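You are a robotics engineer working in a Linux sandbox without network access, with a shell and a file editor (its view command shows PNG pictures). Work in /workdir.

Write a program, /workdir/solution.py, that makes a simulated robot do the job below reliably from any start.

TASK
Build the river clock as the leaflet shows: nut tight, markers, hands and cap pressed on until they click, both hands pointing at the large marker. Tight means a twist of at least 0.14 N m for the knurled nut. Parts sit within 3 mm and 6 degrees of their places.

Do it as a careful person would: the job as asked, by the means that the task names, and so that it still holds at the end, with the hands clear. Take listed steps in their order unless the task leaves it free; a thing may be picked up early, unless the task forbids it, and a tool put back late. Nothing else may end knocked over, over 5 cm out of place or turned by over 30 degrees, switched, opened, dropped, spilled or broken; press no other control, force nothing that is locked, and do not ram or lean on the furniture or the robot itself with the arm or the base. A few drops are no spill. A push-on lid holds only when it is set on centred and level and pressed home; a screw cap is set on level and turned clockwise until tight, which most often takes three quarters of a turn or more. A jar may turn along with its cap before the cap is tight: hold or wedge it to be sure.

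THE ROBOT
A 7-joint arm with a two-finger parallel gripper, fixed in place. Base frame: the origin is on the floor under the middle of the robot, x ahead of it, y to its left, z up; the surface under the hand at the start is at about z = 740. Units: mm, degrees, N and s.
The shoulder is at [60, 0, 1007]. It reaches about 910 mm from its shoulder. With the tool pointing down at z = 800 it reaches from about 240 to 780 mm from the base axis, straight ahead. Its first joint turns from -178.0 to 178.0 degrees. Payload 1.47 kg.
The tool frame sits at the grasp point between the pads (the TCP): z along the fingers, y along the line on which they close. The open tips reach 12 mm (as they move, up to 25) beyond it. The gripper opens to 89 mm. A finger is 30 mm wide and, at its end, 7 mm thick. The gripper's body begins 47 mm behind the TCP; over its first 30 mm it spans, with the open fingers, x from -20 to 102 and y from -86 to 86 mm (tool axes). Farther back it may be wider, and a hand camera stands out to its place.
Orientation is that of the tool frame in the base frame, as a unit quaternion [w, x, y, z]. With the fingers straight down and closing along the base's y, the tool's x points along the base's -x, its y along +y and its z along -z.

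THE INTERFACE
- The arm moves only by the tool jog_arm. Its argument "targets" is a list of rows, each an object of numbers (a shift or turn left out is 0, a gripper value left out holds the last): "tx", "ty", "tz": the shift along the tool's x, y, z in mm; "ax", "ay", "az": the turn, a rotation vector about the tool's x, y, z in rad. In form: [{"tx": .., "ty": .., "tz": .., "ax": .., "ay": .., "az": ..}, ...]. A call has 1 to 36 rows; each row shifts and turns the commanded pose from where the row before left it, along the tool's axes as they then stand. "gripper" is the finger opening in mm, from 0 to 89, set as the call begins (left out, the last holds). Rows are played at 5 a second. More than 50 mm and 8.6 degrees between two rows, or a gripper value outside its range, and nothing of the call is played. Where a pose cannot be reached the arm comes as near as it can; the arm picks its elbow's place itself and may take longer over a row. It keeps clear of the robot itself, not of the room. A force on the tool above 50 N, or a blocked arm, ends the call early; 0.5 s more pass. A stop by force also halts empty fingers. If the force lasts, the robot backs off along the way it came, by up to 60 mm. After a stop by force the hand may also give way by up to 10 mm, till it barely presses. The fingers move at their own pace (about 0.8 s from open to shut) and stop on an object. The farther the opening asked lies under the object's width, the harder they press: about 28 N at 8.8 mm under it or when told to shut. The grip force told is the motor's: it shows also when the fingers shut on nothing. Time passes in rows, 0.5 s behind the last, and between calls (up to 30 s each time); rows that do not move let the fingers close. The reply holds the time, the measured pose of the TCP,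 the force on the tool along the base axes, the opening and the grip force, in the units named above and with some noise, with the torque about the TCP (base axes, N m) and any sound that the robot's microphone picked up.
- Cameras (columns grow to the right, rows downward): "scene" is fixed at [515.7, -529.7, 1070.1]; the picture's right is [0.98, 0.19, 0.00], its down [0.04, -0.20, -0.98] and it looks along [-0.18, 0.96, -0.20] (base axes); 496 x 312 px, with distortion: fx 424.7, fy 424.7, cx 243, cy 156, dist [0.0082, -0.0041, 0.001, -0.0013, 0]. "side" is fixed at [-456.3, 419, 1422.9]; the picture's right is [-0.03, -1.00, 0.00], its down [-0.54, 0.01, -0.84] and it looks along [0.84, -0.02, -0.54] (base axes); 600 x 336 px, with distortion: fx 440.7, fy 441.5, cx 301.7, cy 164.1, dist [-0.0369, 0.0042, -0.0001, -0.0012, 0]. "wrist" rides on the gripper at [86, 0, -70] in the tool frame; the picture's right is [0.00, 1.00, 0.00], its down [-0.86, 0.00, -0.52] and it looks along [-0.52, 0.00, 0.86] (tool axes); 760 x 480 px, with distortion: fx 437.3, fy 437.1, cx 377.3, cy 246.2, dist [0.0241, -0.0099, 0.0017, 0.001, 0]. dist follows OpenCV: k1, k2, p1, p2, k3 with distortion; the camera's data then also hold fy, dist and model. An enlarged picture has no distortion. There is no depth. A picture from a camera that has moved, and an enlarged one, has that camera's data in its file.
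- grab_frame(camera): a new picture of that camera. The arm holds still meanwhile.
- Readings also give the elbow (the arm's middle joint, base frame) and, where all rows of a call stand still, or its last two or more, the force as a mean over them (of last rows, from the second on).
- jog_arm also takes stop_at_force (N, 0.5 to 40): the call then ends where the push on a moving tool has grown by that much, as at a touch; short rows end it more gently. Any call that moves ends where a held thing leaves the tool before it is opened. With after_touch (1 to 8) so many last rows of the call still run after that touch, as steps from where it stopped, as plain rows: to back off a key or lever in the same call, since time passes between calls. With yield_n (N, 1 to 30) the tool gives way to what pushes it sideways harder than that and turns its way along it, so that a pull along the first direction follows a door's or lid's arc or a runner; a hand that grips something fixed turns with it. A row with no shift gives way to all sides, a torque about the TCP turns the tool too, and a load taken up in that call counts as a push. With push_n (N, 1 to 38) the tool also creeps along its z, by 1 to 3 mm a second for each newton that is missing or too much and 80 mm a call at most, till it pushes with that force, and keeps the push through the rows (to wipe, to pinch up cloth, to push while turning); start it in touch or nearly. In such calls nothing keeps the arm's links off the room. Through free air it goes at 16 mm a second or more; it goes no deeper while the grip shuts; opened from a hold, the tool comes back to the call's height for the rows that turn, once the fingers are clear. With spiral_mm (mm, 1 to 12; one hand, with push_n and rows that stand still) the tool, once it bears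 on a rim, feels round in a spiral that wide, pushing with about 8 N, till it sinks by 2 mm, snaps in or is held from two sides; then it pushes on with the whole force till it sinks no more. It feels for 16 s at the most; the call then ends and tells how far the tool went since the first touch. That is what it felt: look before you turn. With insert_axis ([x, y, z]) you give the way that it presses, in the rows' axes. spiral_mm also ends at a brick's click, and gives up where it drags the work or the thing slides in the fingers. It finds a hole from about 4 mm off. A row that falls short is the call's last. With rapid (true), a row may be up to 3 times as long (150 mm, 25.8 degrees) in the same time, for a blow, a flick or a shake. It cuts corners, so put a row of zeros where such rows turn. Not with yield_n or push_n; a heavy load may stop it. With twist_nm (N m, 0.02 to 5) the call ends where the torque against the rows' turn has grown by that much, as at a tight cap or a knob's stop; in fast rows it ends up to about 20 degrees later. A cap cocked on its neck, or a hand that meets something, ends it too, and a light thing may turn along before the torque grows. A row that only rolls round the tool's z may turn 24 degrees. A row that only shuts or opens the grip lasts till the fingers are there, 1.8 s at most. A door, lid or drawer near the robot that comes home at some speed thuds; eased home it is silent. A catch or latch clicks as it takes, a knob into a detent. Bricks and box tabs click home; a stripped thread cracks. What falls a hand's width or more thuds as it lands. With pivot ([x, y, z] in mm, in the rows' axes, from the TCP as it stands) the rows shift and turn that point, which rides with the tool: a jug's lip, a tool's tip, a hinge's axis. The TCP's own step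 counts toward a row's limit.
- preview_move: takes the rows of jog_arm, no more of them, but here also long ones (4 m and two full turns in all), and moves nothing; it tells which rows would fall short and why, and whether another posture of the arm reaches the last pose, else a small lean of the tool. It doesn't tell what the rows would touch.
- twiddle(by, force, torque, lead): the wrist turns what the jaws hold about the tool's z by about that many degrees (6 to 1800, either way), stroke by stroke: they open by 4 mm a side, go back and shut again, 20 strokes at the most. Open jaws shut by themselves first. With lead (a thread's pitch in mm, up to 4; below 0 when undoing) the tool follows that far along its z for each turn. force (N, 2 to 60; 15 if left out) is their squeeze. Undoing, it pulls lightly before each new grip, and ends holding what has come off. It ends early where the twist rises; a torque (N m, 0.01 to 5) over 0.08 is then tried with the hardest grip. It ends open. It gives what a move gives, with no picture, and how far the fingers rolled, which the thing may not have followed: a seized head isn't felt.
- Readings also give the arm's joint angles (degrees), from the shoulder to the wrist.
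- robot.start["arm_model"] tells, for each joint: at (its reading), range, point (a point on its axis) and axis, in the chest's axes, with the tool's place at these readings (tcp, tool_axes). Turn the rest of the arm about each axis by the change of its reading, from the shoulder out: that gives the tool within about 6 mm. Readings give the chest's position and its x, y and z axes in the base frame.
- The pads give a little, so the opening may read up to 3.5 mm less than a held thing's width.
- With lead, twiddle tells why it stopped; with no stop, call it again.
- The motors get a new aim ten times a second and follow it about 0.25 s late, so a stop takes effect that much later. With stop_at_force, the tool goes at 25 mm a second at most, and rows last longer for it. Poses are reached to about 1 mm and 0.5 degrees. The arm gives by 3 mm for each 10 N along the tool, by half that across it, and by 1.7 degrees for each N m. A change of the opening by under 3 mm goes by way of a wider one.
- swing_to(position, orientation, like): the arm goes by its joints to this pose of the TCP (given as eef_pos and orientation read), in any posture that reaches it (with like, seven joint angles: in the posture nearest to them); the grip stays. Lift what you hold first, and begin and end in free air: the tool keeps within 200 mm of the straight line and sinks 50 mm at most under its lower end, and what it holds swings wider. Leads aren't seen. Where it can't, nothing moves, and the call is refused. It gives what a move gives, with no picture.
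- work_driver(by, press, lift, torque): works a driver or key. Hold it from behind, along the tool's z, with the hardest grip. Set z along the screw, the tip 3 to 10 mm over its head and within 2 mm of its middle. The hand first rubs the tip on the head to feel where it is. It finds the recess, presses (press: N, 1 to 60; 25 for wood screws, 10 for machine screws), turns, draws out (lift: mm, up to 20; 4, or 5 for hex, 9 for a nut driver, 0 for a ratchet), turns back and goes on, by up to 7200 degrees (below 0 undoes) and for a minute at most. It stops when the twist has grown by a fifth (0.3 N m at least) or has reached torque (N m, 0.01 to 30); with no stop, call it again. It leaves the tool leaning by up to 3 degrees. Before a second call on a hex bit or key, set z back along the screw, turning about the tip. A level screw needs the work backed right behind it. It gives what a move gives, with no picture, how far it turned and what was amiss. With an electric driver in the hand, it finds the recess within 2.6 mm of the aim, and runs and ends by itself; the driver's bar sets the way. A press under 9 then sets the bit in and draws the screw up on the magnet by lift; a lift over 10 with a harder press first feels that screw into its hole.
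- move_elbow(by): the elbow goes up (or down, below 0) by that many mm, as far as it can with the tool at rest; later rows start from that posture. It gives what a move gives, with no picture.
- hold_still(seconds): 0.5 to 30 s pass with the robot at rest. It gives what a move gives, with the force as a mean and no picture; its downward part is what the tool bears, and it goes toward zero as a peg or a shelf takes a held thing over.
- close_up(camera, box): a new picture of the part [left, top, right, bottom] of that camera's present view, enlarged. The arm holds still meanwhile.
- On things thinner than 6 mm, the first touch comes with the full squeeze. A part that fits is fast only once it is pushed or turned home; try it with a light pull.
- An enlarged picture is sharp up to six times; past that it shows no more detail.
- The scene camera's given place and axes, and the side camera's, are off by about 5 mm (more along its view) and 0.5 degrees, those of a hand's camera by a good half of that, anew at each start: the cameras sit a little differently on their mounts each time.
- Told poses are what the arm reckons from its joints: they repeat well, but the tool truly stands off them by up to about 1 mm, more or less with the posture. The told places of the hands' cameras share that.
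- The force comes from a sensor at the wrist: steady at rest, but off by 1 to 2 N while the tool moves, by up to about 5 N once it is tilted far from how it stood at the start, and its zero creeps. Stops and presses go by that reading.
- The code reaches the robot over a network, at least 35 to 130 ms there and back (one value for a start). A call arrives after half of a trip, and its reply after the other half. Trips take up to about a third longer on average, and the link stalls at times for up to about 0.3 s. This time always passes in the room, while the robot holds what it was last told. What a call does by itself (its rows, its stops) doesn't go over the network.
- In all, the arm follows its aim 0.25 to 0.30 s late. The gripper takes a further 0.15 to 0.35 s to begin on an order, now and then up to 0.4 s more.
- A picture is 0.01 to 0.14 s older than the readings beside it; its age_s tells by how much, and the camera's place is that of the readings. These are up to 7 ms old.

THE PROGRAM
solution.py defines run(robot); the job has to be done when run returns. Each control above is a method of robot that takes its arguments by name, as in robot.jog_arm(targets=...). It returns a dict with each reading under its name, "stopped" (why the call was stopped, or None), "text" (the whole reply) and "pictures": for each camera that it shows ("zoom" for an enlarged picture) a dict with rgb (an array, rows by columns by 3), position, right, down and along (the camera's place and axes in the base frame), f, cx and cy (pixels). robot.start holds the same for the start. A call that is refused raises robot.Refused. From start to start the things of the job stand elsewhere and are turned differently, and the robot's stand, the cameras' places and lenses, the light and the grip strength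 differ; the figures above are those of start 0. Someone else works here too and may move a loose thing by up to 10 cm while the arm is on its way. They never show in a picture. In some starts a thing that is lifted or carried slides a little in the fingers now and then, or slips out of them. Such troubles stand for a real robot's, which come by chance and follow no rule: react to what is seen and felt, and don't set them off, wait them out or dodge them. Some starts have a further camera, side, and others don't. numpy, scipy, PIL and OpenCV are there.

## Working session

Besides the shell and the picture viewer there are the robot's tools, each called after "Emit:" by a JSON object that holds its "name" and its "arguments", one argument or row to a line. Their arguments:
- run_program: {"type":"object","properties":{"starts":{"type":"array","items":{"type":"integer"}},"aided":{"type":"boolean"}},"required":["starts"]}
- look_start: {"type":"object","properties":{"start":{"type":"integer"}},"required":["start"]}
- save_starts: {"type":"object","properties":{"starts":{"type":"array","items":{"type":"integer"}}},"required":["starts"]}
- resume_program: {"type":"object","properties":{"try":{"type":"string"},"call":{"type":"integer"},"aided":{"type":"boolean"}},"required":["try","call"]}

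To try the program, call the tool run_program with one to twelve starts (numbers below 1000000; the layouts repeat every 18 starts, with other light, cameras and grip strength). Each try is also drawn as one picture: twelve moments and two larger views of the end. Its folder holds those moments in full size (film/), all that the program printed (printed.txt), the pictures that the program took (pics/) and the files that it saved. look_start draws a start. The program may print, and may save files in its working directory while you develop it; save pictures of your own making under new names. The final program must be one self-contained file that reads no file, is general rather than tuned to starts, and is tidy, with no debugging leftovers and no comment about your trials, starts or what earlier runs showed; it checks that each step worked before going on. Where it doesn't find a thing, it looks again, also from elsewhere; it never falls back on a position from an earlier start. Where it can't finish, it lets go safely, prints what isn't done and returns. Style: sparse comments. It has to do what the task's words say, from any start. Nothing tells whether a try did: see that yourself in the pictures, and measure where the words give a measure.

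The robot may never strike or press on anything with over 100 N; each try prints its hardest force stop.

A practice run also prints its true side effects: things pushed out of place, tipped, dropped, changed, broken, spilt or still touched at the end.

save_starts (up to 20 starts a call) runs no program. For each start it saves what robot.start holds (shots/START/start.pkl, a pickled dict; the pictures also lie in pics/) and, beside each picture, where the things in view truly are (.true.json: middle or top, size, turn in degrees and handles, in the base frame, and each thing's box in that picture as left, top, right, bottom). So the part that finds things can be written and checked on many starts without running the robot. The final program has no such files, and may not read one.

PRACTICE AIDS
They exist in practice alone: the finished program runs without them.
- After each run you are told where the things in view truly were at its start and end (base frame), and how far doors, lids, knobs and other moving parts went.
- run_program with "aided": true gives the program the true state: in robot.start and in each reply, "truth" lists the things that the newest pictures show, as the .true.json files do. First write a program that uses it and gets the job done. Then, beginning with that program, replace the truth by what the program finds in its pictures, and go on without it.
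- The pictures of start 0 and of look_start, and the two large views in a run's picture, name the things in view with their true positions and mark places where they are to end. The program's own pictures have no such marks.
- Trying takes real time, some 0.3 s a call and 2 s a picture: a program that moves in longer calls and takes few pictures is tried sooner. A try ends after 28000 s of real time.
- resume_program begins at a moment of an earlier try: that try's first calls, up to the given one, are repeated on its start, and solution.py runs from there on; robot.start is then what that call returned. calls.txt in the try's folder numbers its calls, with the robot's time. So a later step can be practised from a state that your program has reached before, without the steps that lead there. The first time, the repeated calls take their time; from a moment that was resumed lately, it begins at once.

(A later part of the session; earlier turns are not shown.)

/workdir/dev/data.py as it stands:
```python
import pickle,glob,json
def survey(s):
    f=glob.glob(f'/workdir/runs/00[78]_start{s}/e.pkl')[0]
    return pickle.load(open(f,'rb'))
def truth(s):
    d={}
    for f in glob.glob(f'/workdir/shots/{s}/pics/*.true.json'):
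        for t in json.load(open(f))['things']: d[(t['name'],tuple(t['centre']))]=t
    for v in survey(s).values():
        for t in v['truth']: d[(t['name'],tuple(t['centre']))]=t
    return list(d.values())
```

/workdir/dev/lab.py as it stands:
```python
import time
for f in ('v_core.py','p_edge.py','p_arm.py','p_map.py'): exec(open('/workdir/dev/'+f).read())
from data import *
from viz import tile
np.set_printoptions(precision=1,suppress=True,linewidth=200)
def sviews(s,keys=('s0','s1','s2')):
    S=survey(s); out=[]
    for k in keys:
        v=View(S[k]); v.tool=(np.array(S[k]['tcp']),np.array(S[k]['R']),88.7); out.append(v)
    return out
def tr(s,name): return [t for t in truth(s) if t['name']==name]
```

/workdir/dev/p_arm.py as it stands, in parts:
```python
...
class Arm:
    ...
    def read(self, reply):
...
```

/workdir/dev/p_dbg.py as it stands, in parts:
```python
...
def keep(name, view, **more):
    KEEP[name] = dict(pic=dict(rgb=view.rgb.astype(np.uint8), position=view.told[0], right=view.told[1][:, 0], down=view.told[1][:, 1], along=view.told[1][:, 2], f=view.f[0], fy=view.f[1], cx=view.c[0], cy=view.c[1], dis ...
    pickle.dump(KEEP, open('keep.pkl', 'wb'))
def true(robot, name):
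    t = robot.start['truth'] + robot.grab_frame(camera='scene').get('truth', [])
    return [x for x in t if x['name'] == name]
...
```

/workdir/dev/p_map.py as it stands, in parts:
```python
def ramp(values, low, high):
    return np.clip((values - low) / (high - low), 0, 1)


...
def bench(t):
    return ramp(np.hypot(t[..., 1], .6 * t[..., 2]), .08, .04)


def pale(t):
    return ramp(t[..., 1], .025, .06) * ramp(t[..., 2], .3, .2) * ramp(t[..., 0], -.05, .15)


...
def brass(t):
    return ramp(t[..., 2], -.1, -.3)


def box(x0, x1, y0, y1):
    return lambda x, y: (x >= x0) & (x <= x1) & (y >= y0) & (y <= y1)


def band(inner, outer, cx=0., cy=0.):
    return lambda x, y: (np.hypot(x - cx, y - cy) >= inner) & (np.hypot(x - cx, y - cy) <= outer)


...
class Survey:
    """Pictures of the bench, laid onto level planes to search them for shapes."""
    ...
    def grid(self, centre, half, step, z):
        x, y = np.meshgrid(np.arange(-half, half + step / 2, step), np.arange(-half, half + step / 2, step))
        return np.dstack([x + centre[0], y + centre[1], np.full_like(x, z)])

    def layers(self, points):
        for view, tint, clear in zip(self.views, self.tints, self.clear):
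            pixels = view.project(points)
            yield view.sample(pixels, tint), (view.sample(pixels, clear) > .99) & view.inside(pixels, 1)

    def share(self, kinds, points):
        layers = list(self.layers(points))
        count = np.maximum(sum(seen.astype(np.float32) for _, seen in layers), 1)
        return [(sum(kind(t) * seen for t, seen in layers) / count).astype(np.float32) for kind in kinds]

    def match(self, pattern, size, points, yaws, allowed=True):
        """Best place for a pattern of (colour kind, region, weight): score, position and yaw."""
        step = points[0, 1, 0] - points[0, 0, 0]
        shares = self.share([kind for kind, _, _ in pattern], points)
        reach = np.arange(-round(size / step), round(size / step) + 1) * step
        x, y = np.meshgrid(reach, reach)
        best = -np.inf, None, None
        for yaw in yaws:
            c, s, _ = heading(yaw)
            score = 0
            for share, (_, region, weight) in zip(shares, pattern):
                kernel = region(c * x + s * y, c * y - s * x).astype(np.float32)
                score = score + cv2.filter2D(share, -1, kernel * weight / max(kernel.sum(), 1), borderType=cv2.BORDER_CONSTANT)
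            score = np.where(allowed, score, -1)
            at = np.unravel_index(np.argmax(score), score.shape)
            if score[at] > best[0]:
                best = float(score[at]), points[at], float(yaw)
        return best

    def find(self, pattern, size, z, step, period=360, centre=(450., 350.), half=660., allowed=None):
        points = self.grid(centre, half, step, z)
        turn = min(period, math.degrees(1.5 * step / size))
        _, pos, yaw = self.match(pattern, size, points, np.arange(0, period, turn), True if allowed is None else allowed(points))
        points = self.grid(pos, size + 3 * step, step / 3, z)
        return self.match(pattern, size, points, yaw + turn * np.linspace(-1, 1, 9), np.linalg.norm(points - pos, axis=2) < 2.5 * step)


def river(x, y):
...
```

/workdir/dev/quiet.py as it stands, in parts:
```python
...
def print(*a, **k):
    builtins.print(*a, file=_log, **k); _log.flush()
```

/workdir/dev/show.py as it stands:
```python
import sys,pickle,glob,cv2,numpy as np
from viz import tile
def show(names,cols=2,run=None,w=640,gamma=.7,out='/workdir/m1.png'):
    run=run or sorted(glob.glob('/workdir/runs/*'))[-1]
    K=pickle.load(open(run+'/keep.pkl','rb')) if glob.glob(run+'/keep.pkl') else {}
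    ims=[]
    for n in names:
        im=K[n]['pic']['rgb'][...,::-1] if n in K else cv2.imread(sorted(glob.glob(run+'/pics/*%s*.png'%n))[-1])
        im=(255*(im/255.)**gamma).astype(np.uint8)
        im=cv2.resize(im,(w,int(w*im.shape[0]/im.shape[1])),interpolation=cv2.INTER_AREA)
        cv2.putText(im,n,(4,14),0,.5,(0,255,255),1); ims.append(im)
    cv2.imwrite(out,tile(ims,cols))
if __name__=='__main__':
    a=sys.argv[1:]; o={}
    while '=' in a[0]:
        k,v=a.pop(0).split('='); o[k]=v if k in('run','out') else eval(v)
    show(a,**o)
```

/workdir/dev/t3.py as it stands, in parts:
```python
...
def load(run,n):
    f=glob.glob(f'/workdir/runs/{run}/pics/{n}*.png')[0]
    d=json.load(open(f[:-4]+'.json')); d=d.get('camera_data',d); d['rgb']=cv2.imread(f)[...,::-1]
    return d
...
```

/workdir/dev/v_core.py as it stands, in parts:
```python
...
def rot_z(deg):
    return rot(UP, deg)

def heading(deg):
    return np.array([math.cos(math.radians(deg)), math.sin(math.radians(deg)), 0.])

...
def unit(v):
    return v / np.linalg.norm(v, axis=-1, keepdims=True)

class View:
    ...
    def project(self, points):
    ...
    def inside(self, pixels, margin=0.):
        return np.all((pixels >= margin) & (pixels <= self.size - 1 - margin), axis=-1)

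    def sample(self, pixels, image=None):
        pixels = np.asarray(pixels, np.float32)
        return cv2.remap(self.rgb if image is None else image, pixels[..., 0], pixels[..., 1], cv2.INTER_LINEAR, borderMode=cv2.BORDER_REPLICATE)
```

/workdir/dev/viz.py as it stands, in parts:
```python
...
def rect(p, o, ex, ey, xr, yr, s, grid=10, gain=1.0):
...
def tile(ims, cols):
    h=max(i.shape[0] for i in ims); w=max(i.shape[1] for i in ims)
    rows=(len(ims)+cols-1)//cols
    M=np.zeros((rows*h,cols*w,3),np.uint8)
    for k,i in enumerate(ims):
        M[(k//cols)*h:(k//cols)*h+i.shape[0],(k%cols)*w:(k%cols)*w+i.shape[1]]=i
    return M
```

View /workdir/m1.png

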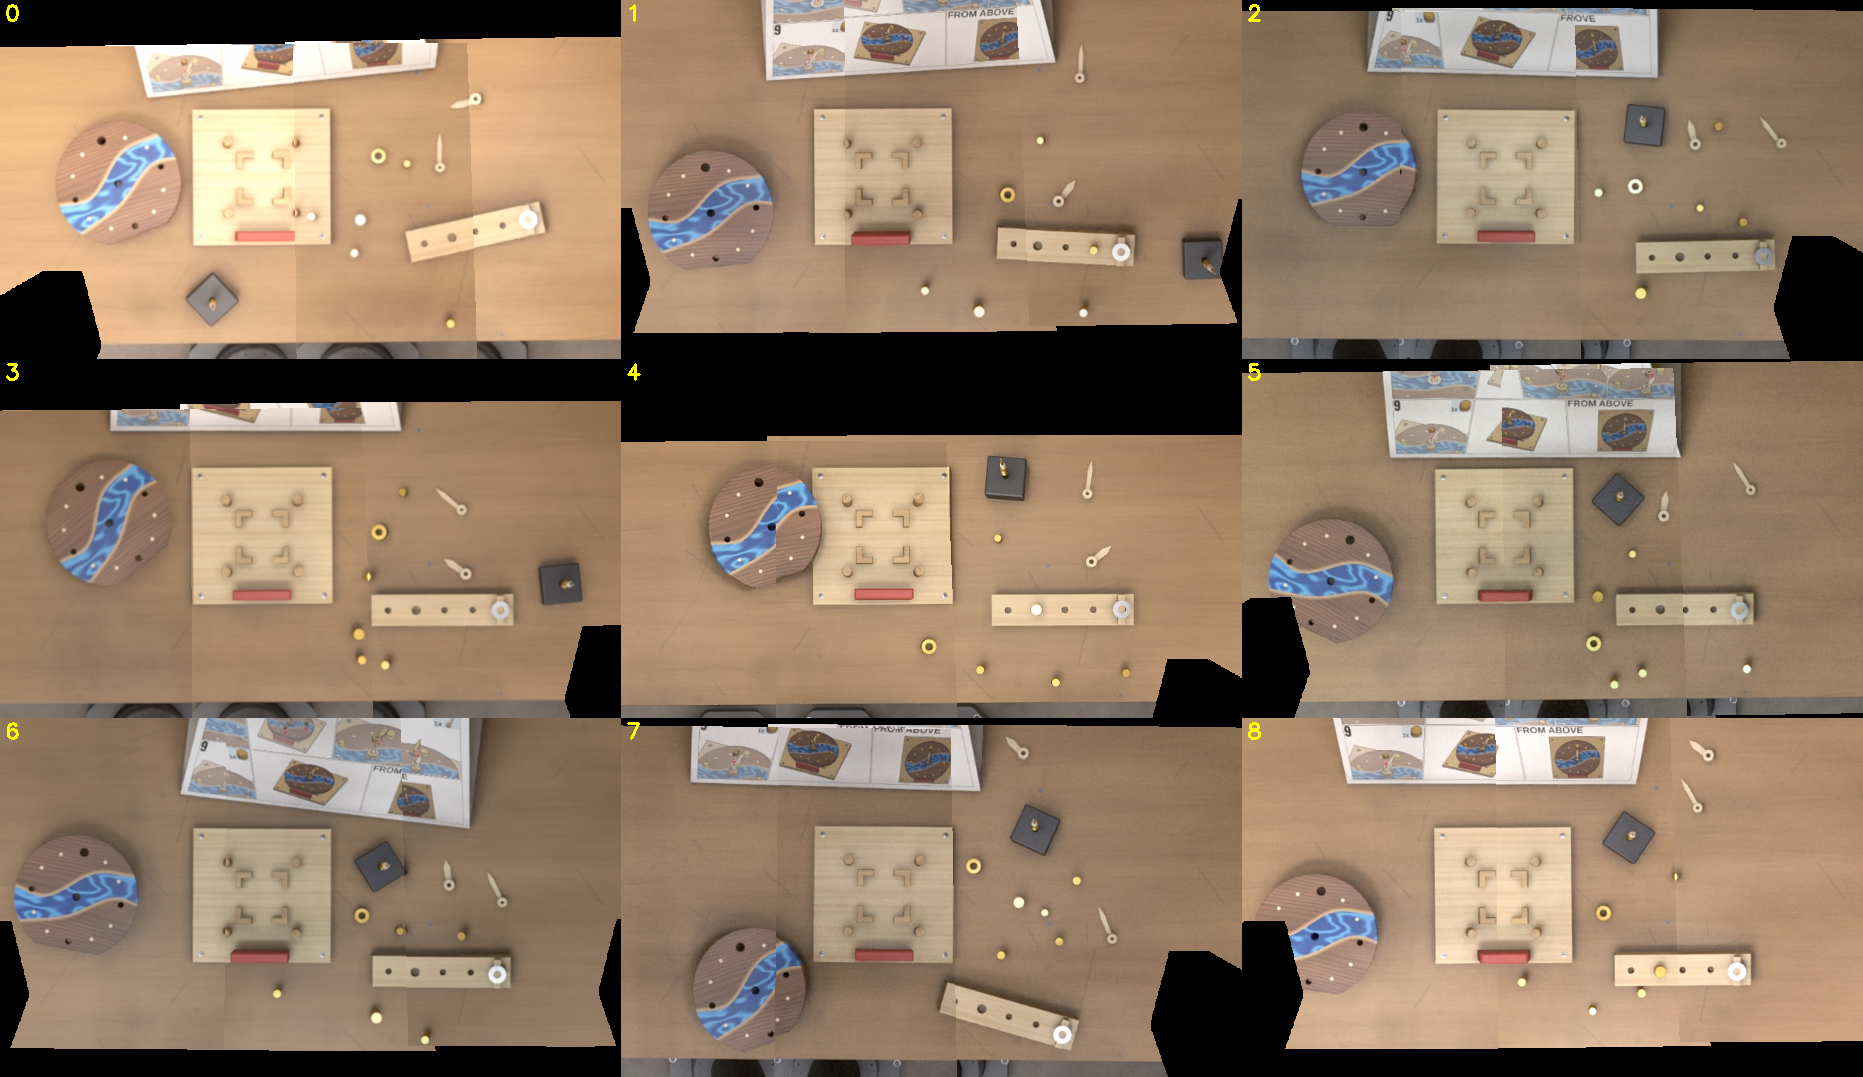

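View /workdir/m2.png

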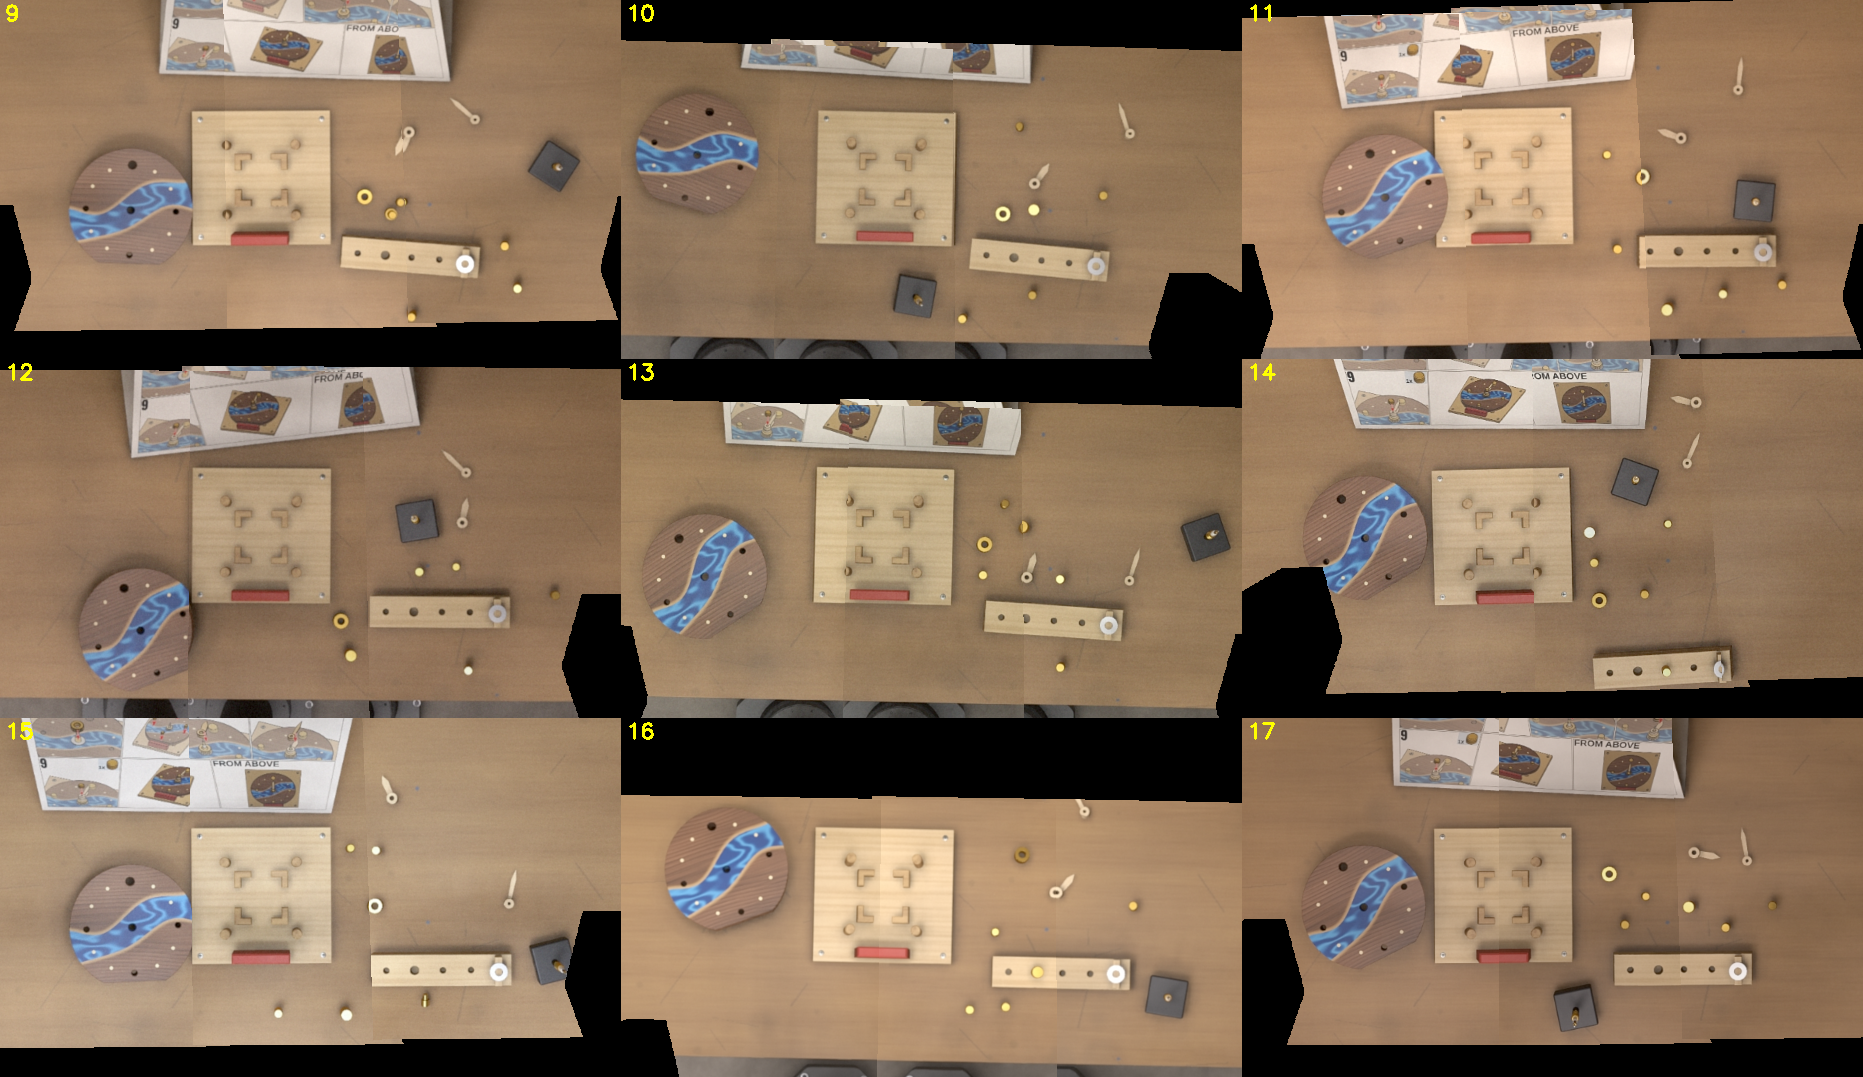

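```bash
cd /workdir/dev; for r in 010 011 012 013 014 019 020; do echo $r $(python3 -c "
import pickle,glob
f=glob.glob('/workdir/runs/${r}_start0/keep.pkl')
print(list(pickle.load(open(f[0],'rb'))) if f else '')"); done; python3 - <<'EOF'
import pickle,numpy as np
for s in range(18):
    d=pickle.load(open(f'/workdir/shots/{s}/start.pkl','rb'))
    print(s,d['eef_pos'],d['orientation'],[(k,np.round(p['position']).tolist()) for k,p in d['pictures'].items() if k!='wrist'])
print(d['arm_model']['range'])
EOF
```

```text
010 ['mk', 'mk_held', 'mov90', 'mov0', 'mov_held', 'mov_over', 'nest90', 'nest0']
011 ['held', 'over']
012 ['wa', 'w0', 'w2', 'w4', 'w6', 'wg']
013 ['over', 'spy', 'over2', 'z0', 'z1', 'z2', 'z3', 'z4', 'spy2', 'spy3']
014 ['a', 'b', 'c', 'd', 'e']
019 ['mk0_-60', 'mk0_0', 'over0', 'mk180_-60', 'mk180_0', 'over180', 'mk270_-60', 'mk270_0', 'over270', 'mk90_-60', 'mk90_0', 'over90']
020 ['shaft70', 'shaft0', 'hour-60', 'hour0', 'hourover', 'hourin', 'minute-60', 'minute0', 'minuteover', 'minutein', 'cap-60', 'cap0', 'capover', 'capin', 'end', 'top']
0 [425.8, 180.7, 1060.0] [0.001, -0.001, 1.0, 0.0] [('scene', [516.0, -530.0, 1070.0]), ('side', [-456.0, 419.0, 1423.0])]
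1 [314.6, 408.2, 1039.7] [0.0, 0.001, 1.0, 0.001] [('scene', [227.0, 84.0, 1855.0]), ('side', [576.0, -562.0, 1405.0])]
2 [459.7, -53.2, 1014.4] [0.0, -0.001, 1.0, 0.001] [('scene', [606.0, -596.0, 1259.0]), ('side', [-111.0, 454.0, 1549.0])]
3 [370.2, 127.7, 1051.6] [0.0, -0.001, 1.0, 0.002] [('scene', [403.0, -544.0, 1465.0]), ('side', [-293.0, 570.0, 1465.0])]
4 [411.5, -211.7, 1056.4] [0.0, 0.0, 1.0, 0.0] [('scene', [891.0, -432.0, 1372.0]), ('side', [-37.0, 564.0, 1610.0])]
5 [178.5, 365.9, 1067.4] [0.0, 0.0, 1.0, 0.0] [('scene', [508.0, -436.0, 1397.0]), ('side', [-425.0, 648.0, 1398.0])]
6 [445.3, 125.2, 1036.7] [0.001, 0.0, 1.0, 0.0] [('scene', [515.0, -444.0, 1474.0]), ('side', [-421.0, 564.0, 1430.0])]
7 [497.3, -12.9, 1086.8] [0.0, -0.001, 1.0, 0.0] [('scene', [717.0, -445.0, 1384.0]), ('side', [-636.0, 656.0, 2064.0])]
8 [113.0, 340.2, 1063.0] [0.0, 0.0, 1.0, -0.002] [('scene', [398.0, -360.0, 1486.0]), ('side', [-761.0, 581.0, 1560.0])]
9 [474.3, 238.7, 1013.9] [0.0, 0.0, 1.0, 0.0] [('scene', [482.0, -574.0, 1345.0]), ('side', [-406.0, 368.0, 1345.0])]
10 [359.9, 369.8, 1003.5] [-0.002, 0.002, 1.0, 0.0] [('scene', [653.0, -376.0, 1554.0]), ('side', [842.0, -899.0, 2057.0])]
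11 [380.9, 89.6, 1098.1] [-0.001, 0.001, 1.0, 0.001] [('scene', [831.0, -364.0, 1365.0]), ('side', [-389.0, 364.0, 1365.0])]
12 [319.9, 399.8, 1017.8] [0.0, 0.0, 1.0, 0.0] [('scene', [757.0, -526.0, 1286.0]), ('side', [-288.0, 436.0, 1391.0])]
13 [253.9, 302.0, 1062.2] [-0.001, 0.0, 1.0, 0.001] [('scene', [545.0, -530.0, 1421.0]), ('side', [-410.0, 429.0, 1421.0])]
14 [441.5, 283.4, 1090.1] [0.0, -0.001, 1.0, 0.0] [('scene', [361.0, -413.0, 1405.0]), ('side', [-335.0, 462.0, 1610.0])]
15 [424.5, 8.1, 1026.5] [0.0, -0.001, 1.0, -0.001] [('scene', [660.0, -625.0, 1160.0]), ('side', [-260.0, 488.0, 1414.0])]
16 [213.2, 462.8, 1011.7] [0.0, 0.0, 1.0, 0.0] [('scene', [653.0, -361.0, 1447.0]), ('side', [1234.0, -42.0, 1816.0])]
17 [252.5, 278.5, 1018.4] [0.0, 0.0, 1.0, 0.0] [('scene', [513.0, -322.0, 1561.0]), ('side', [-358.0, 546.0, 1485.0])]
[[-175.0, 175.0], [-116.0, 118.0], [-175.0, 175.0], [-3.0, 181.0], [-175.0, 175.0], [-95.0, 178.0], [-175.0, 175.0]]
```

```bash
cd /workdir/dev; python3 show.py cols=2 w=760 run=/workdir/runs/013_start0 over over2; cp ../m1.png ../m2.png; python3 show.py cols=3 w=560 run=/workdir/runs/020_start0 shaft0 hour0 hourover hourin minuteover capover; cp ../m1.png ../m3.png; python3 show.py cols=3 w=560 run=/workdir/runs/010_start0 mk mk_held mov0 mov_held mov_over nest0
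```

```text
(no output)
```

View /workdir/m2.png

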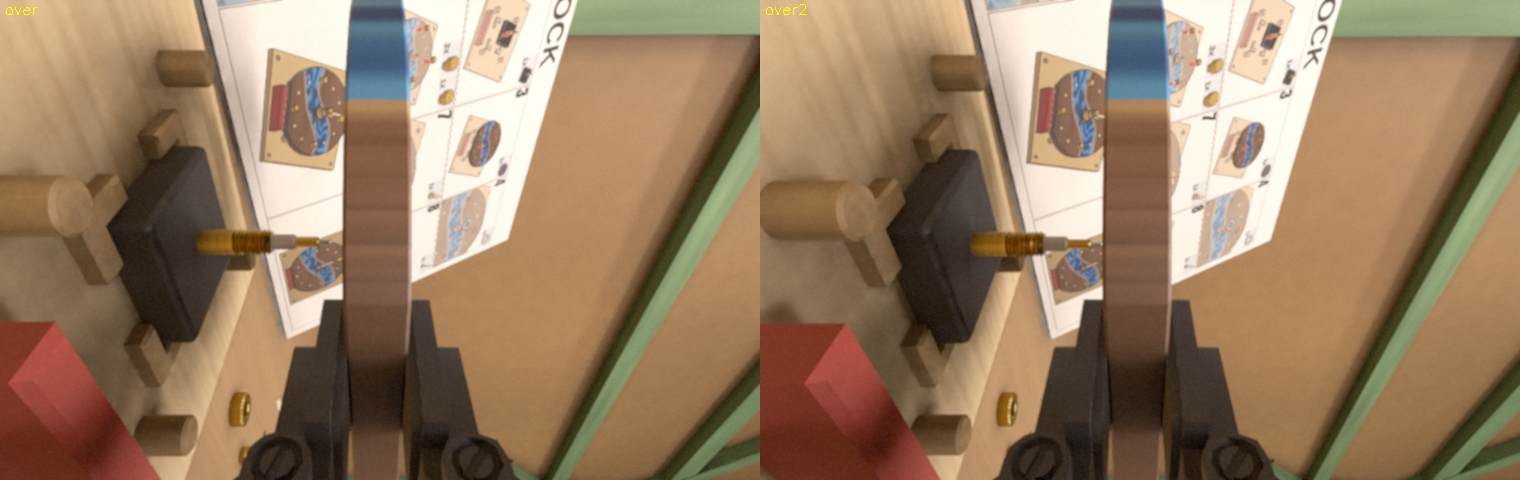

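View /workdir/m3.png

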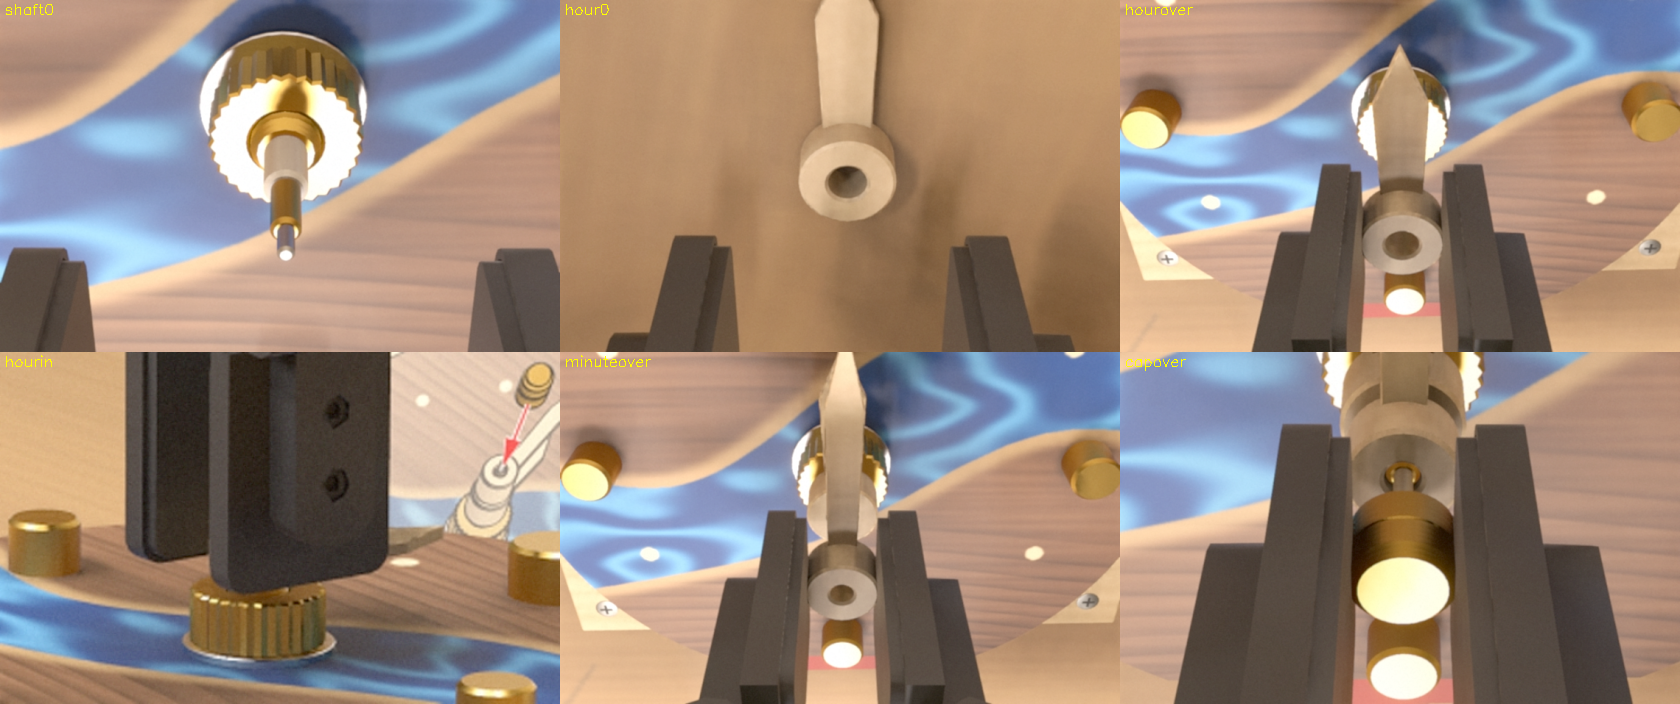

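View /workdir/m1.png

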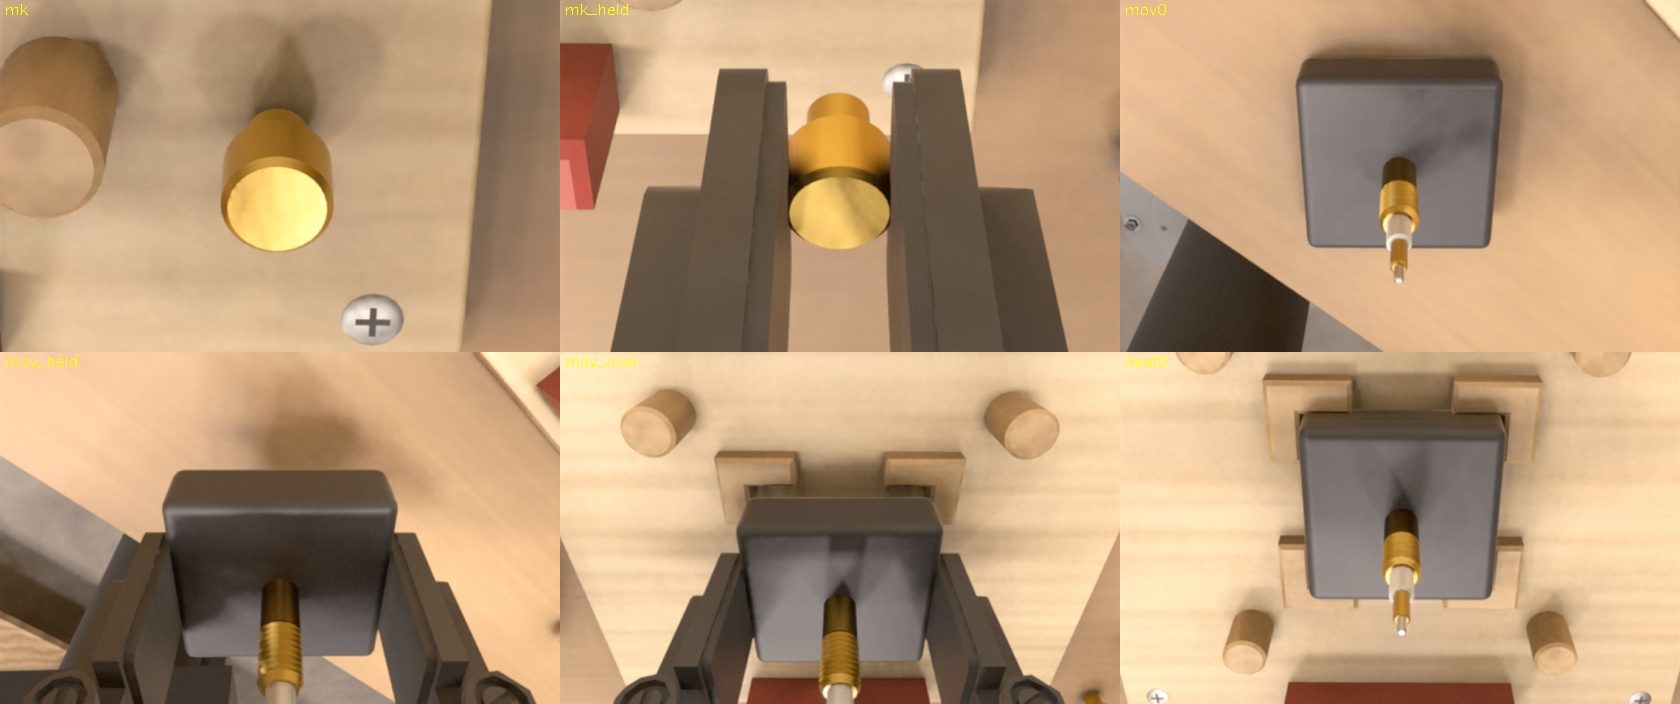

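```bash
cd /workdir/dev; cat > t9.py <<'EOF'
from lab import *
ims=[]
for s in range(18):
    M=Survey(sviews(s)); row=[]
    for t in truth(s):
        if not any(k in t['name'] for k in ('marker','cap','nut')): continue
        P=M.grid(t['centre'],20,.8,t['centre'][2])
        order=np.argsort([np.linalg.norm(v.pos-t['centre']) for v in M.views]); L=list(M.layers(P))
        k=[i for i in order if L[i][1].mean()>.9]
        if not k: print('unseen',s,t['name']); continue
        v=M.views[k[0]]; im=v.sample(v.project(P)); T=L[k[0]][0]
        a=(255*(im/255)**.7)[...,::-1]
        b=np.dstack([128+T[...,2]*300,128+T[...,1]*500,128+T[...,0]*150]).clip(0,255)
        row.append(np.hstack([a,b]).astype(np.uint8))
    ims.append(tile(row[:6],6))
cv2.imwrite('../m1.png',tile(ims,3)) 
im=cv2.imread('../m1.png'); print(im.shape)
EOF
python3 t9.py; python3 -c "
import json
print(json.load(open('/workdir/shots/15/pics/000_side.true.json'))['things'][:20])" | cut -c1-2500
```

```text
unseen 6 small hour marker
unseen 16 minute hand
(306, 1836, 3)
[{'name': 'clock movement', 'centre': [645.0, -50.0, 774.0], 'size': [56.0, 56.0, 68.0], 'yaw': -121.0, 'tilt': 0, 'foot_top_z': [740.0, 808.0], 'box': [351, 130, 370, 154]}, {'name': 'clock face', 'centre': [256.0, 428.0, 771.0], 'size': [170.0, 159.0, 14.0], 'yaw': -43.0, 'tilt': 0, 'foot_top_z': [764.0, 778.0], 'box': [200, 245, 285, 319]}, {'name': 'washer', 'centre': [581.0, -1.0, 767.0], 'size': [25.0, 25.0, 2.0], 'yaw': -135.0, 'tilt': 0, 'foot_top_z': [766.0, 768.0], 'box': [352, 152, 361, 157]}, {'name': 'large hour marker', 'centre': [380.0, 111.0, 748.0], 'size': [16.0, 16.0, 17.0], 'yaw': -169.0, 'tilt': 0, 'foot_top_z': [740.0, 757.0], 'box': [349, 206, 356, 215]}, {'name': 'small hour marker', 'centre': [313.0, 182.0, 748.0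], 'size': [12.0, 12.0, 17.0], 'yaw': -17.0, 'tilt': 0, 'foot_top_z': [740.0, 757.0], 'box': [336, 232, 341, 239]}, {'name': 'small hour marker', 'centre': [474.0, 40.0, 746.0], 'size': [12.0, 12.0, 17.0], 'yaw': -46.0, 'tilt': 90, 'foot_top_z': [739.0, 753.0], 'box': [356, 182, 363, 186]}, {'name': 'small hour marker', 'centre': [579.0, 241.0, 748.0], 'size': [12.0, 12.0, 17.0], 'yaw': -27.0, 'tilt': 0, 'foot_top_z': [740.0, 757.0], 'box': [278, 174, 282, 180]}, {'name': 'knurled nut', 'centre': [520.0, 188.0, 744.0], 'size': [22.0, 22.0, 9.0], 'yaw': 159.0, 'tilt': 0, 'foot_top_z': [740.0, 749.0], 'box': [301, 183, 309, 190]}, {'name': 'hour hand', 'centre': [653.0, 294.0, 744.0], 'size': [16.0, 46.0, 8.0], 'yaw': -21.0, 'tilt': 0, 'foot_top_z': [740.0, 748.0], 'box': [248, 165, 263, 170]}, {'name': 'minute hand', 'centre': [677.0, 64.0, 744.0], 'size': [14.0, 58.0, 8.0], 'yaw': -58.0, 'tilt': 0, 'foot_top_z': [740.0, 748.0], 'box': [316, 146, 332, 153]}, {'name': 'center cap', 'centre': [554.0, 273.0, 745.0], 'size': [12.0, 12.0, 10.0], 'yaw': -173.0, 'tilt': 0, 'foot_top_z': [740.0, 749.0]}, {'name': 'drilled block', 'centre': [523.0, 57.0, 753.0], 'size': [200.0, 44.0, 26.0], 'yaw': -45.0, 'tilt': 0, 'foot_top_z': [740.0, 766.0], 'box': [327, 153, 365, 199]}]
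```

View /workdir/m1.png

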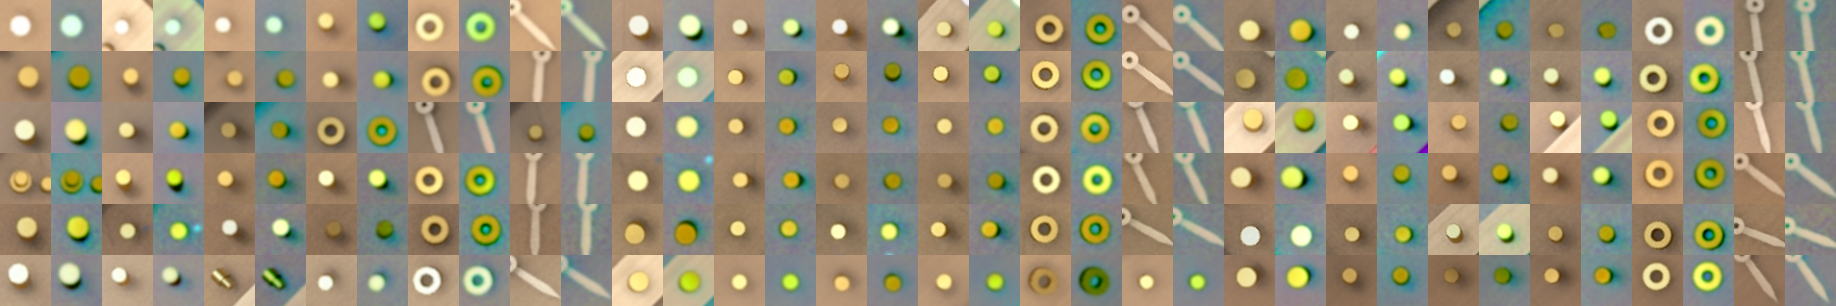

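```bash
cd /workdir/dev; python3 - <<'EOF'
s=open('p_map.py').read()
s=s.replace('''def box(x0''','''def shiny(t):
    return np.maximum(brass(t), ramp(t[..., 1], .14, .22) * ramp(t[..., 0], .2, .4))


def wooden(t):
    return np.maximum(bench(t), pale(t)) * (1 - shiny(t))


def box(x0''')
a=s.index('    def layers(self'); b=s.index('    def find(self')
s=s[:a]+'''    def share(self, kinds, points):
        """How much of each colour kind the points show, trusting steep views most; and which points are seen at all."""
        total, sums = 1e-9, [0] * len(kinds)
        for view, tint, clear in zip(self.views, self.tints, self.clear):
            pixels = view.project(points)
            weight = (view.sample(pixels, clear) > .99) * view.inside(pixels, 1) * unit(view.pos - points)[..., 2] ** 6
            sample = view.sample(pixels, tint)
            total, sums = total + weight, [s + kind(sample) * weight for s, kind in zip(sums, kinds)]
        return [(s / total).astype(np.float32) for s in sums], total > 1e-6

    def scores(self, pattern, size, points, yaws):
        """For each point, the best score and yaw of a pattern of (colour kind, region, weight)."""
        step = points[0, 1, 0] - points[0, 0, 0]
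        shares, _ = self.share([kind for kind, _, _ in pattern], points)
        reach = np.arange(-round(size / step), round(size / step) + 1) * step
        x, y = np.meshgrid(reach, reach)
        best, turn = np.full(points.shape[:2], -9.), np.zeros(points.shape[:2])
        for yaw in yaws:
            c, s, _ = heading(yaw)
            score = 0
            for share, (_, region, weight) in zip(shares, pattern):
                kernel = region(c * x + s * y, c * y - s * x).astype(np.float32)
                score = score + cv2.filter2D(share, -1, kernel * weight / max(kernel.sum(), 1), borderType=cv2.BORDER_CONSTANT)
            best, turn = np.maximum(best, score), np.where(score > best, yaw, turn)
        return best, turn

    def match(self, pattern, size, points, yaws, allowed=True):
        score, yaw = self.scores(pattern, size, points, yaws)
        at = np.unravel_index(np.argmax(np.where(allowed, score, -9)), score.shape)
        return float(score[at]), points[at], float(yaw[at])

'''+s[b:]
open('p_map.py','w').write(s)
EOF
cat > t10.py <<'EOF'
from lab import *
jigs=pickle.load(open('jigs.pkl','rb'))
STUD=[(shiny,band(0,5.5),1),(shiny,band(11,15),-1),(lambda t:1-wooden(t),band(13,19),-.3)]
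NUT=[(shiny,band(6.5,10.5),1),(shiny,band(0,3),-.5),(shiny,band(15,19),-1)]
def handp(tip): 
    body=lambda x,y,g=0: band(0,7+g)(x,y)|box(0,tip-5+2*g,-3-g,3+g)(x,y)
    return [(pale,lambda x,y: band(3.5,7)(x,y),.45),(pale,box(8,tip-5,-3,3),.55),(pale,lambda x,y: body(x,y,8)&~body(x,y,3.5),-.7),(pale,box(tip+1,tip+10,-3,3),-.3),(shiny,body,-.5)]
for s in range(18):
    t0=time.time(); M=Survey(sviews(s)); _,J,jy=jigs[s]
    P=M.grid(J+rot_z(jy)@[80,0,0],450,1.5,749)
    Q=(P-J)@rot_z(jy); ok=(np.abs(Q[...,1])<260)
    T=truth(s)
    for t in T:
        c=np.array(t['centre']); q=(P-c)@rot_z(t['yaw'])
        if t['name']=='clock face': ok&=np.linalg.norm(q[...,:2],axis=2)>100
        if t['name']=='washer': ok&=np.linalg.norm(q[...,:2],axis=2)>24
        if t['name']=='clock movement': ok&=np.abs(q[...,:2]).max(2)>36
        if t['name']=='leaflet': ok&=~((np.abs(q[...,0])<220)&(q[...,1]>-105))
    out=[]
    for nm,pat,size,yaws,n in (('nut',NUT,20,[0],2),('stud',STUD,20,[0],8),('hour',handp(38),54,range(0,360,9),3),('min',handp(51),66,range(0,360,7),3)):
        sc,yw=M.scores(pat,size,P,yaws); sc=np.where(ok,sc,-1); r=[]
        for k in range(n):
            at=np.unravel_index(sc.argmax(),sc.shape); p=P[at]
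            cen=lambda t: np.array(t['centre'][:2])-{'hour hand':15,'minute hand':22}.get(t['name'],0)*heading(t['yaw']+90)[:2]
            t=min(T,key=lambda t:np.linalg.norm(cen(t)-p[:2])); d=np.linalg.norm(cen(t)-p[:2])
            r.append('%s%.0f:%.2f'%(t['name'][:2] if d<12 else '--',d if d<12 else 0,sc[at]))
            if nm=='nut' and k==0: ok&=np.linalg.norm((P-p)[...,:2],axis=2)>17
            sc[np.linalg.norm((P-p)[...,:2],axis=2)<(13 if n==8 else 25)]=-1
        out.append(' '.join(r))
    print(s,' | '.join(out),'%.1f'%(time.time()-t0))
EOF
python3 t10.py
```

```text
0 kn4:0.78 --0:0.26 | la4:0.96 sm4:0.92 sm3:0.78 ce4:0.76 --0:0.53 mi5:0.50 ho6:0.38 sm8:0.36 | --0:0.72 ho6:0.69 --0:0.65 | mi5:0.72 --0:0.66 --0:0.64 15.9
1 kn5:0.75 sm10:0.31 | la3:0.91 sm1:0.88 ce5:0.84 sm2:0.83 sm1:0.77 --0:0.38 --0:0.32 --0:0.25 | ho4:0.96 mi7:0.81 --0:0.79 | mi5:0.92 ho4:0.83 --0:0.76 14.4
2 kn5:0.67 --0:0.23 | sm4:0.99 sm4:0.97 la6:0.93 sm5:0.89 ce6:0.69 --0:0.26 --0:0.25 --0:0.25 | mi7:0.81 ho4:0.81 --0:0.80 | mi7:0.88 --0:0.75 --0:0.73 16.8
3 kn4:0.84 ce10:0.21 | sm3:0.99 ce3:0.99 la2:0.97 sm4:0.92 sm3:0.90 --0:0.24 --0:0.23 --0:0.22 | ho4:0.98 --0:0.79 mi5:0.78 | mi3:0.95 ho3:0.87 --0:0.78 16.3
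4 kn0:0.91 sm8:0.22 | sm4:0.99 sm0:0.96 ce1:0.96 sm1:0.88 la2:0.87 --0:0.27 --0:0.24 --0:0.24 | ho1:0.96 mi2:0.86 --0:0.73 | mi2:0.87 ho1:0.82 --0:0.77 20.1
5 kn4:0.64 sm5:0.30 | sm5:0.96 la5:0.95 sm3:0.84 ce5:0.77 sm4:0.77 --0:0.33 --0:0.23 --0:0.21 | ho4:0.80 --0:0.80 --0:0.79 | mi5:0.82 --0:0.76 --0:0.74 16.9
6 kn4:0.52 sm8:0.23 | sm2:0.99 la3:0.86 sm4:0.83 ce4:0.69 sm5:0.67 --0:0.33 --0:0.32 --0:0.25 | ho2:0.82 --0:0.79 --0:0.77 | mi4:0.76 --0:0.75 --0:0.74 17.3
7 kn2:0.82 sm10:0.25 | sm2:0.99 sm3:0.99 la1:0.99 sm1:0.93 ce1:0.72 --0:0.28 --0:0.26 --0:0.26 | ho3:0.90 --0:0.74 mi3:0.73 | mi3:0.95 ho4:0.80 --0:0.72 17.1
8 kn3:0.90 sm4:0.28 | sm5:0.86 sm2:0.83 sm4:0.83 la7:0.74 ce5:0.68 --0:0.51 --0:0.35 --0:0.25 | ho2:0.98 --0:0.84 mi2:0.81 | mi2:0.92 ho3:0.81 --0:0.76 20.8
9 kn4:0.58 sm11:0.28 | sm2:1.00 sm3:0.98 sm3:0.95 la3:0.81 ce5:0.63 --0:0.38 --0:0.37 --0:0.25 | ho3:0.78 --0:0.78 --0:0.74 | mi4:0.84 --0:0.76 --0:0.75 16.3
10 kn2:0.51 sm11:0.23 | sm3:1.00 sm3:0.98 la3:0.96 sm3:0.96 ce3:0.84 --0:0.23 --0:0.21 --0:0.20 | ho3:0.85 --0:0.80 --0:0.79 | --0:0.77 --0:0.77 mi5:0.76 21.7
11 kn1:0.77 sm8:0.24 | sm5:1.00 la5:1.00 ce2:0.97 sm5:0.90 sm2:0.88 --0:0.28 --0:0.20 --0:0.19 | ho2:0.97 mi3:0.86 --0:0.77 | mi3:0.91 ho3:0.81 --0:0.77 18.6
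12 kn2:0.73 sm10:0.26 | sm2:1.00 sm2:0.97 sm1:0.92 la3:0.89 ce2:0.75 --0:0.28 --0:0.24 --0:0.23 | ho1:0.93 mi2:0.78 --0:0.75 | mi1:0.90 ho1:0.79 --0:0.76 12.1
13 kn2:0.77 sm9:0.22 | sm3:0.98 la2:0.97 ce2:0.96 sm2:0.90 sm2:0.87 --0:0.27 --0:0.25 --0:0.24 | ho3:0.90 --0:0.76 --0:0.74 | mi2:0.87 ho3:0.79 --0:0.77 22.3
14 kn5:0.86 sm8:0.30 | sm4:0.99 la5:0.94 sm4:0.92 sm5:0.90 ce6:0.81 --0:0.50 --0:0.48 --0:0.39 | ho5:0.91 --0:0.74 --0:0.74 | ho4:0.80 mi4:0.77 --0:0.73 13.8
15 kn4:0.87 sm7:0.24 | la6:0.84 sm4:0.80 ce3:0.74 sm5:0.72 sm7:0.63 --0:0.37 --0:0.30 --0:0.24 | ho3:0.96 --0:0.77 --0:0.76 | mi3:0.90 ho5:0.80 --0:0.78 13.0
16 kn3:0.53 sm10:0.22 | sm2:1.00 sm1:0.93 sm1:0.91 la1:0.89 ce2:0.70 --0:0.40 --0:0.27 --0:0.22 | --0:0.77 ho2:0.77 --0:0.77 | --0:0.76 --0:0.76 --0:0.74 13.5
17 kn3:0.65 --0:0.22 | sm4:1.00 sm4:0.98 sm3:0.98 la3:0.98 ce3:0.81 --0:0.54 --0:0.35 --0:0.29 | ho5:0.96 --0:0.81 --0:0.78 | ho3:0.82 mi5:0.79 --0:0.77 12.7
```

```bash
cd /workdir/dev; cat > t11.py <<'EOF'
from lab import *
from viz import rect
K=pickle.load(open('/workdir/runs/020_start0/keep.pkl','rb')); K0=pickle.load(open('/workdir/runs/010_start0/keep.pkl','rb'))
print([ (k,list(v)) for k,v in K.items() if 'hour' in k or 'min' in k])
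def R(k,o,yaw,xr,yr,s,grid,KK=K,mount=None):
    v=View(KK[k]['pic'],KK[k].get('mount',mount) if mount is None else mount)
    p=dict(KK[k]['pic']); p.update(position=v.pos,right=v.axes[:,0],down=v.axes[:,1],along=v.axes[:,2])
    return rect(p,o,heading(yaw),heading(yaw-90),xr,yr,s,grid)
ims=[]
for k,M,a in (('hour0',[678.46,352.33,742.05],149),('hour-60',[678.46,352.33,742.05],149),('minute0',[570.74,319.96,741.7],44),('minute-60',[570.74,319.96,741.7],44)):
    ims.append(R(k,M,a,(-12,56),(-12,12),12,4))
m=np.array([-0.6738,-1.5214,1.0824,0.2219,0.4065,-0.2575])
ims2=[R(k,[377.8,492.5,758],-44.7,(-60,60),(-60,60),6.8,10,K0,m) for k in ('nest0','nest90')]
cv2.imwrite('../m1.png',np.vstack([tile(ims,2),tile(ims2,2)]))
EOF
python3 t11.py; ls ../runs/010_start0/pics | head -40
```

```text
[('hour-60', ['pic', 'mount']), ('hour0', ['pic', 'mount', 'x']), ('hourover', ['pic', 'mount', 'pos', 'axes', 'off']), ('hourin', ['pic']), ('minute-60', ['pic', 'mount']), ('minute0', ['pic', 'mount', 'x']), ('minuteover', ['pic', 'mount', 'pos', 'axes', 'off']), ('minutein', ['pic'])]
000_scene.json
000_scene.png
000_side.json
000_side.png
000_wrist.json
000_wrist.png
001_scene.json
001_scene.png
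005_wrist.json
005_wrist.png
009_wrist.json
009_wrist.png
012_wrist.json
012_wrist.png
015_wrist.json
015_wrist.png
018_wrist.json
018_wrist.png
020_zoom.json
020_zoom.png
025_zoom.json
025_zoom.png
031_scene.json
031_scene.png
033_zoom.json
033_zoom.png
036_zoom.json
036_zoom.png
043_zoom.json
043_zoom.png
045_zoom.json
045_zoom.png
049_zoom.json
049_zoom.png
054_zoom.json
054_zoom.png
056_zoom.json
056_zoom.png
```

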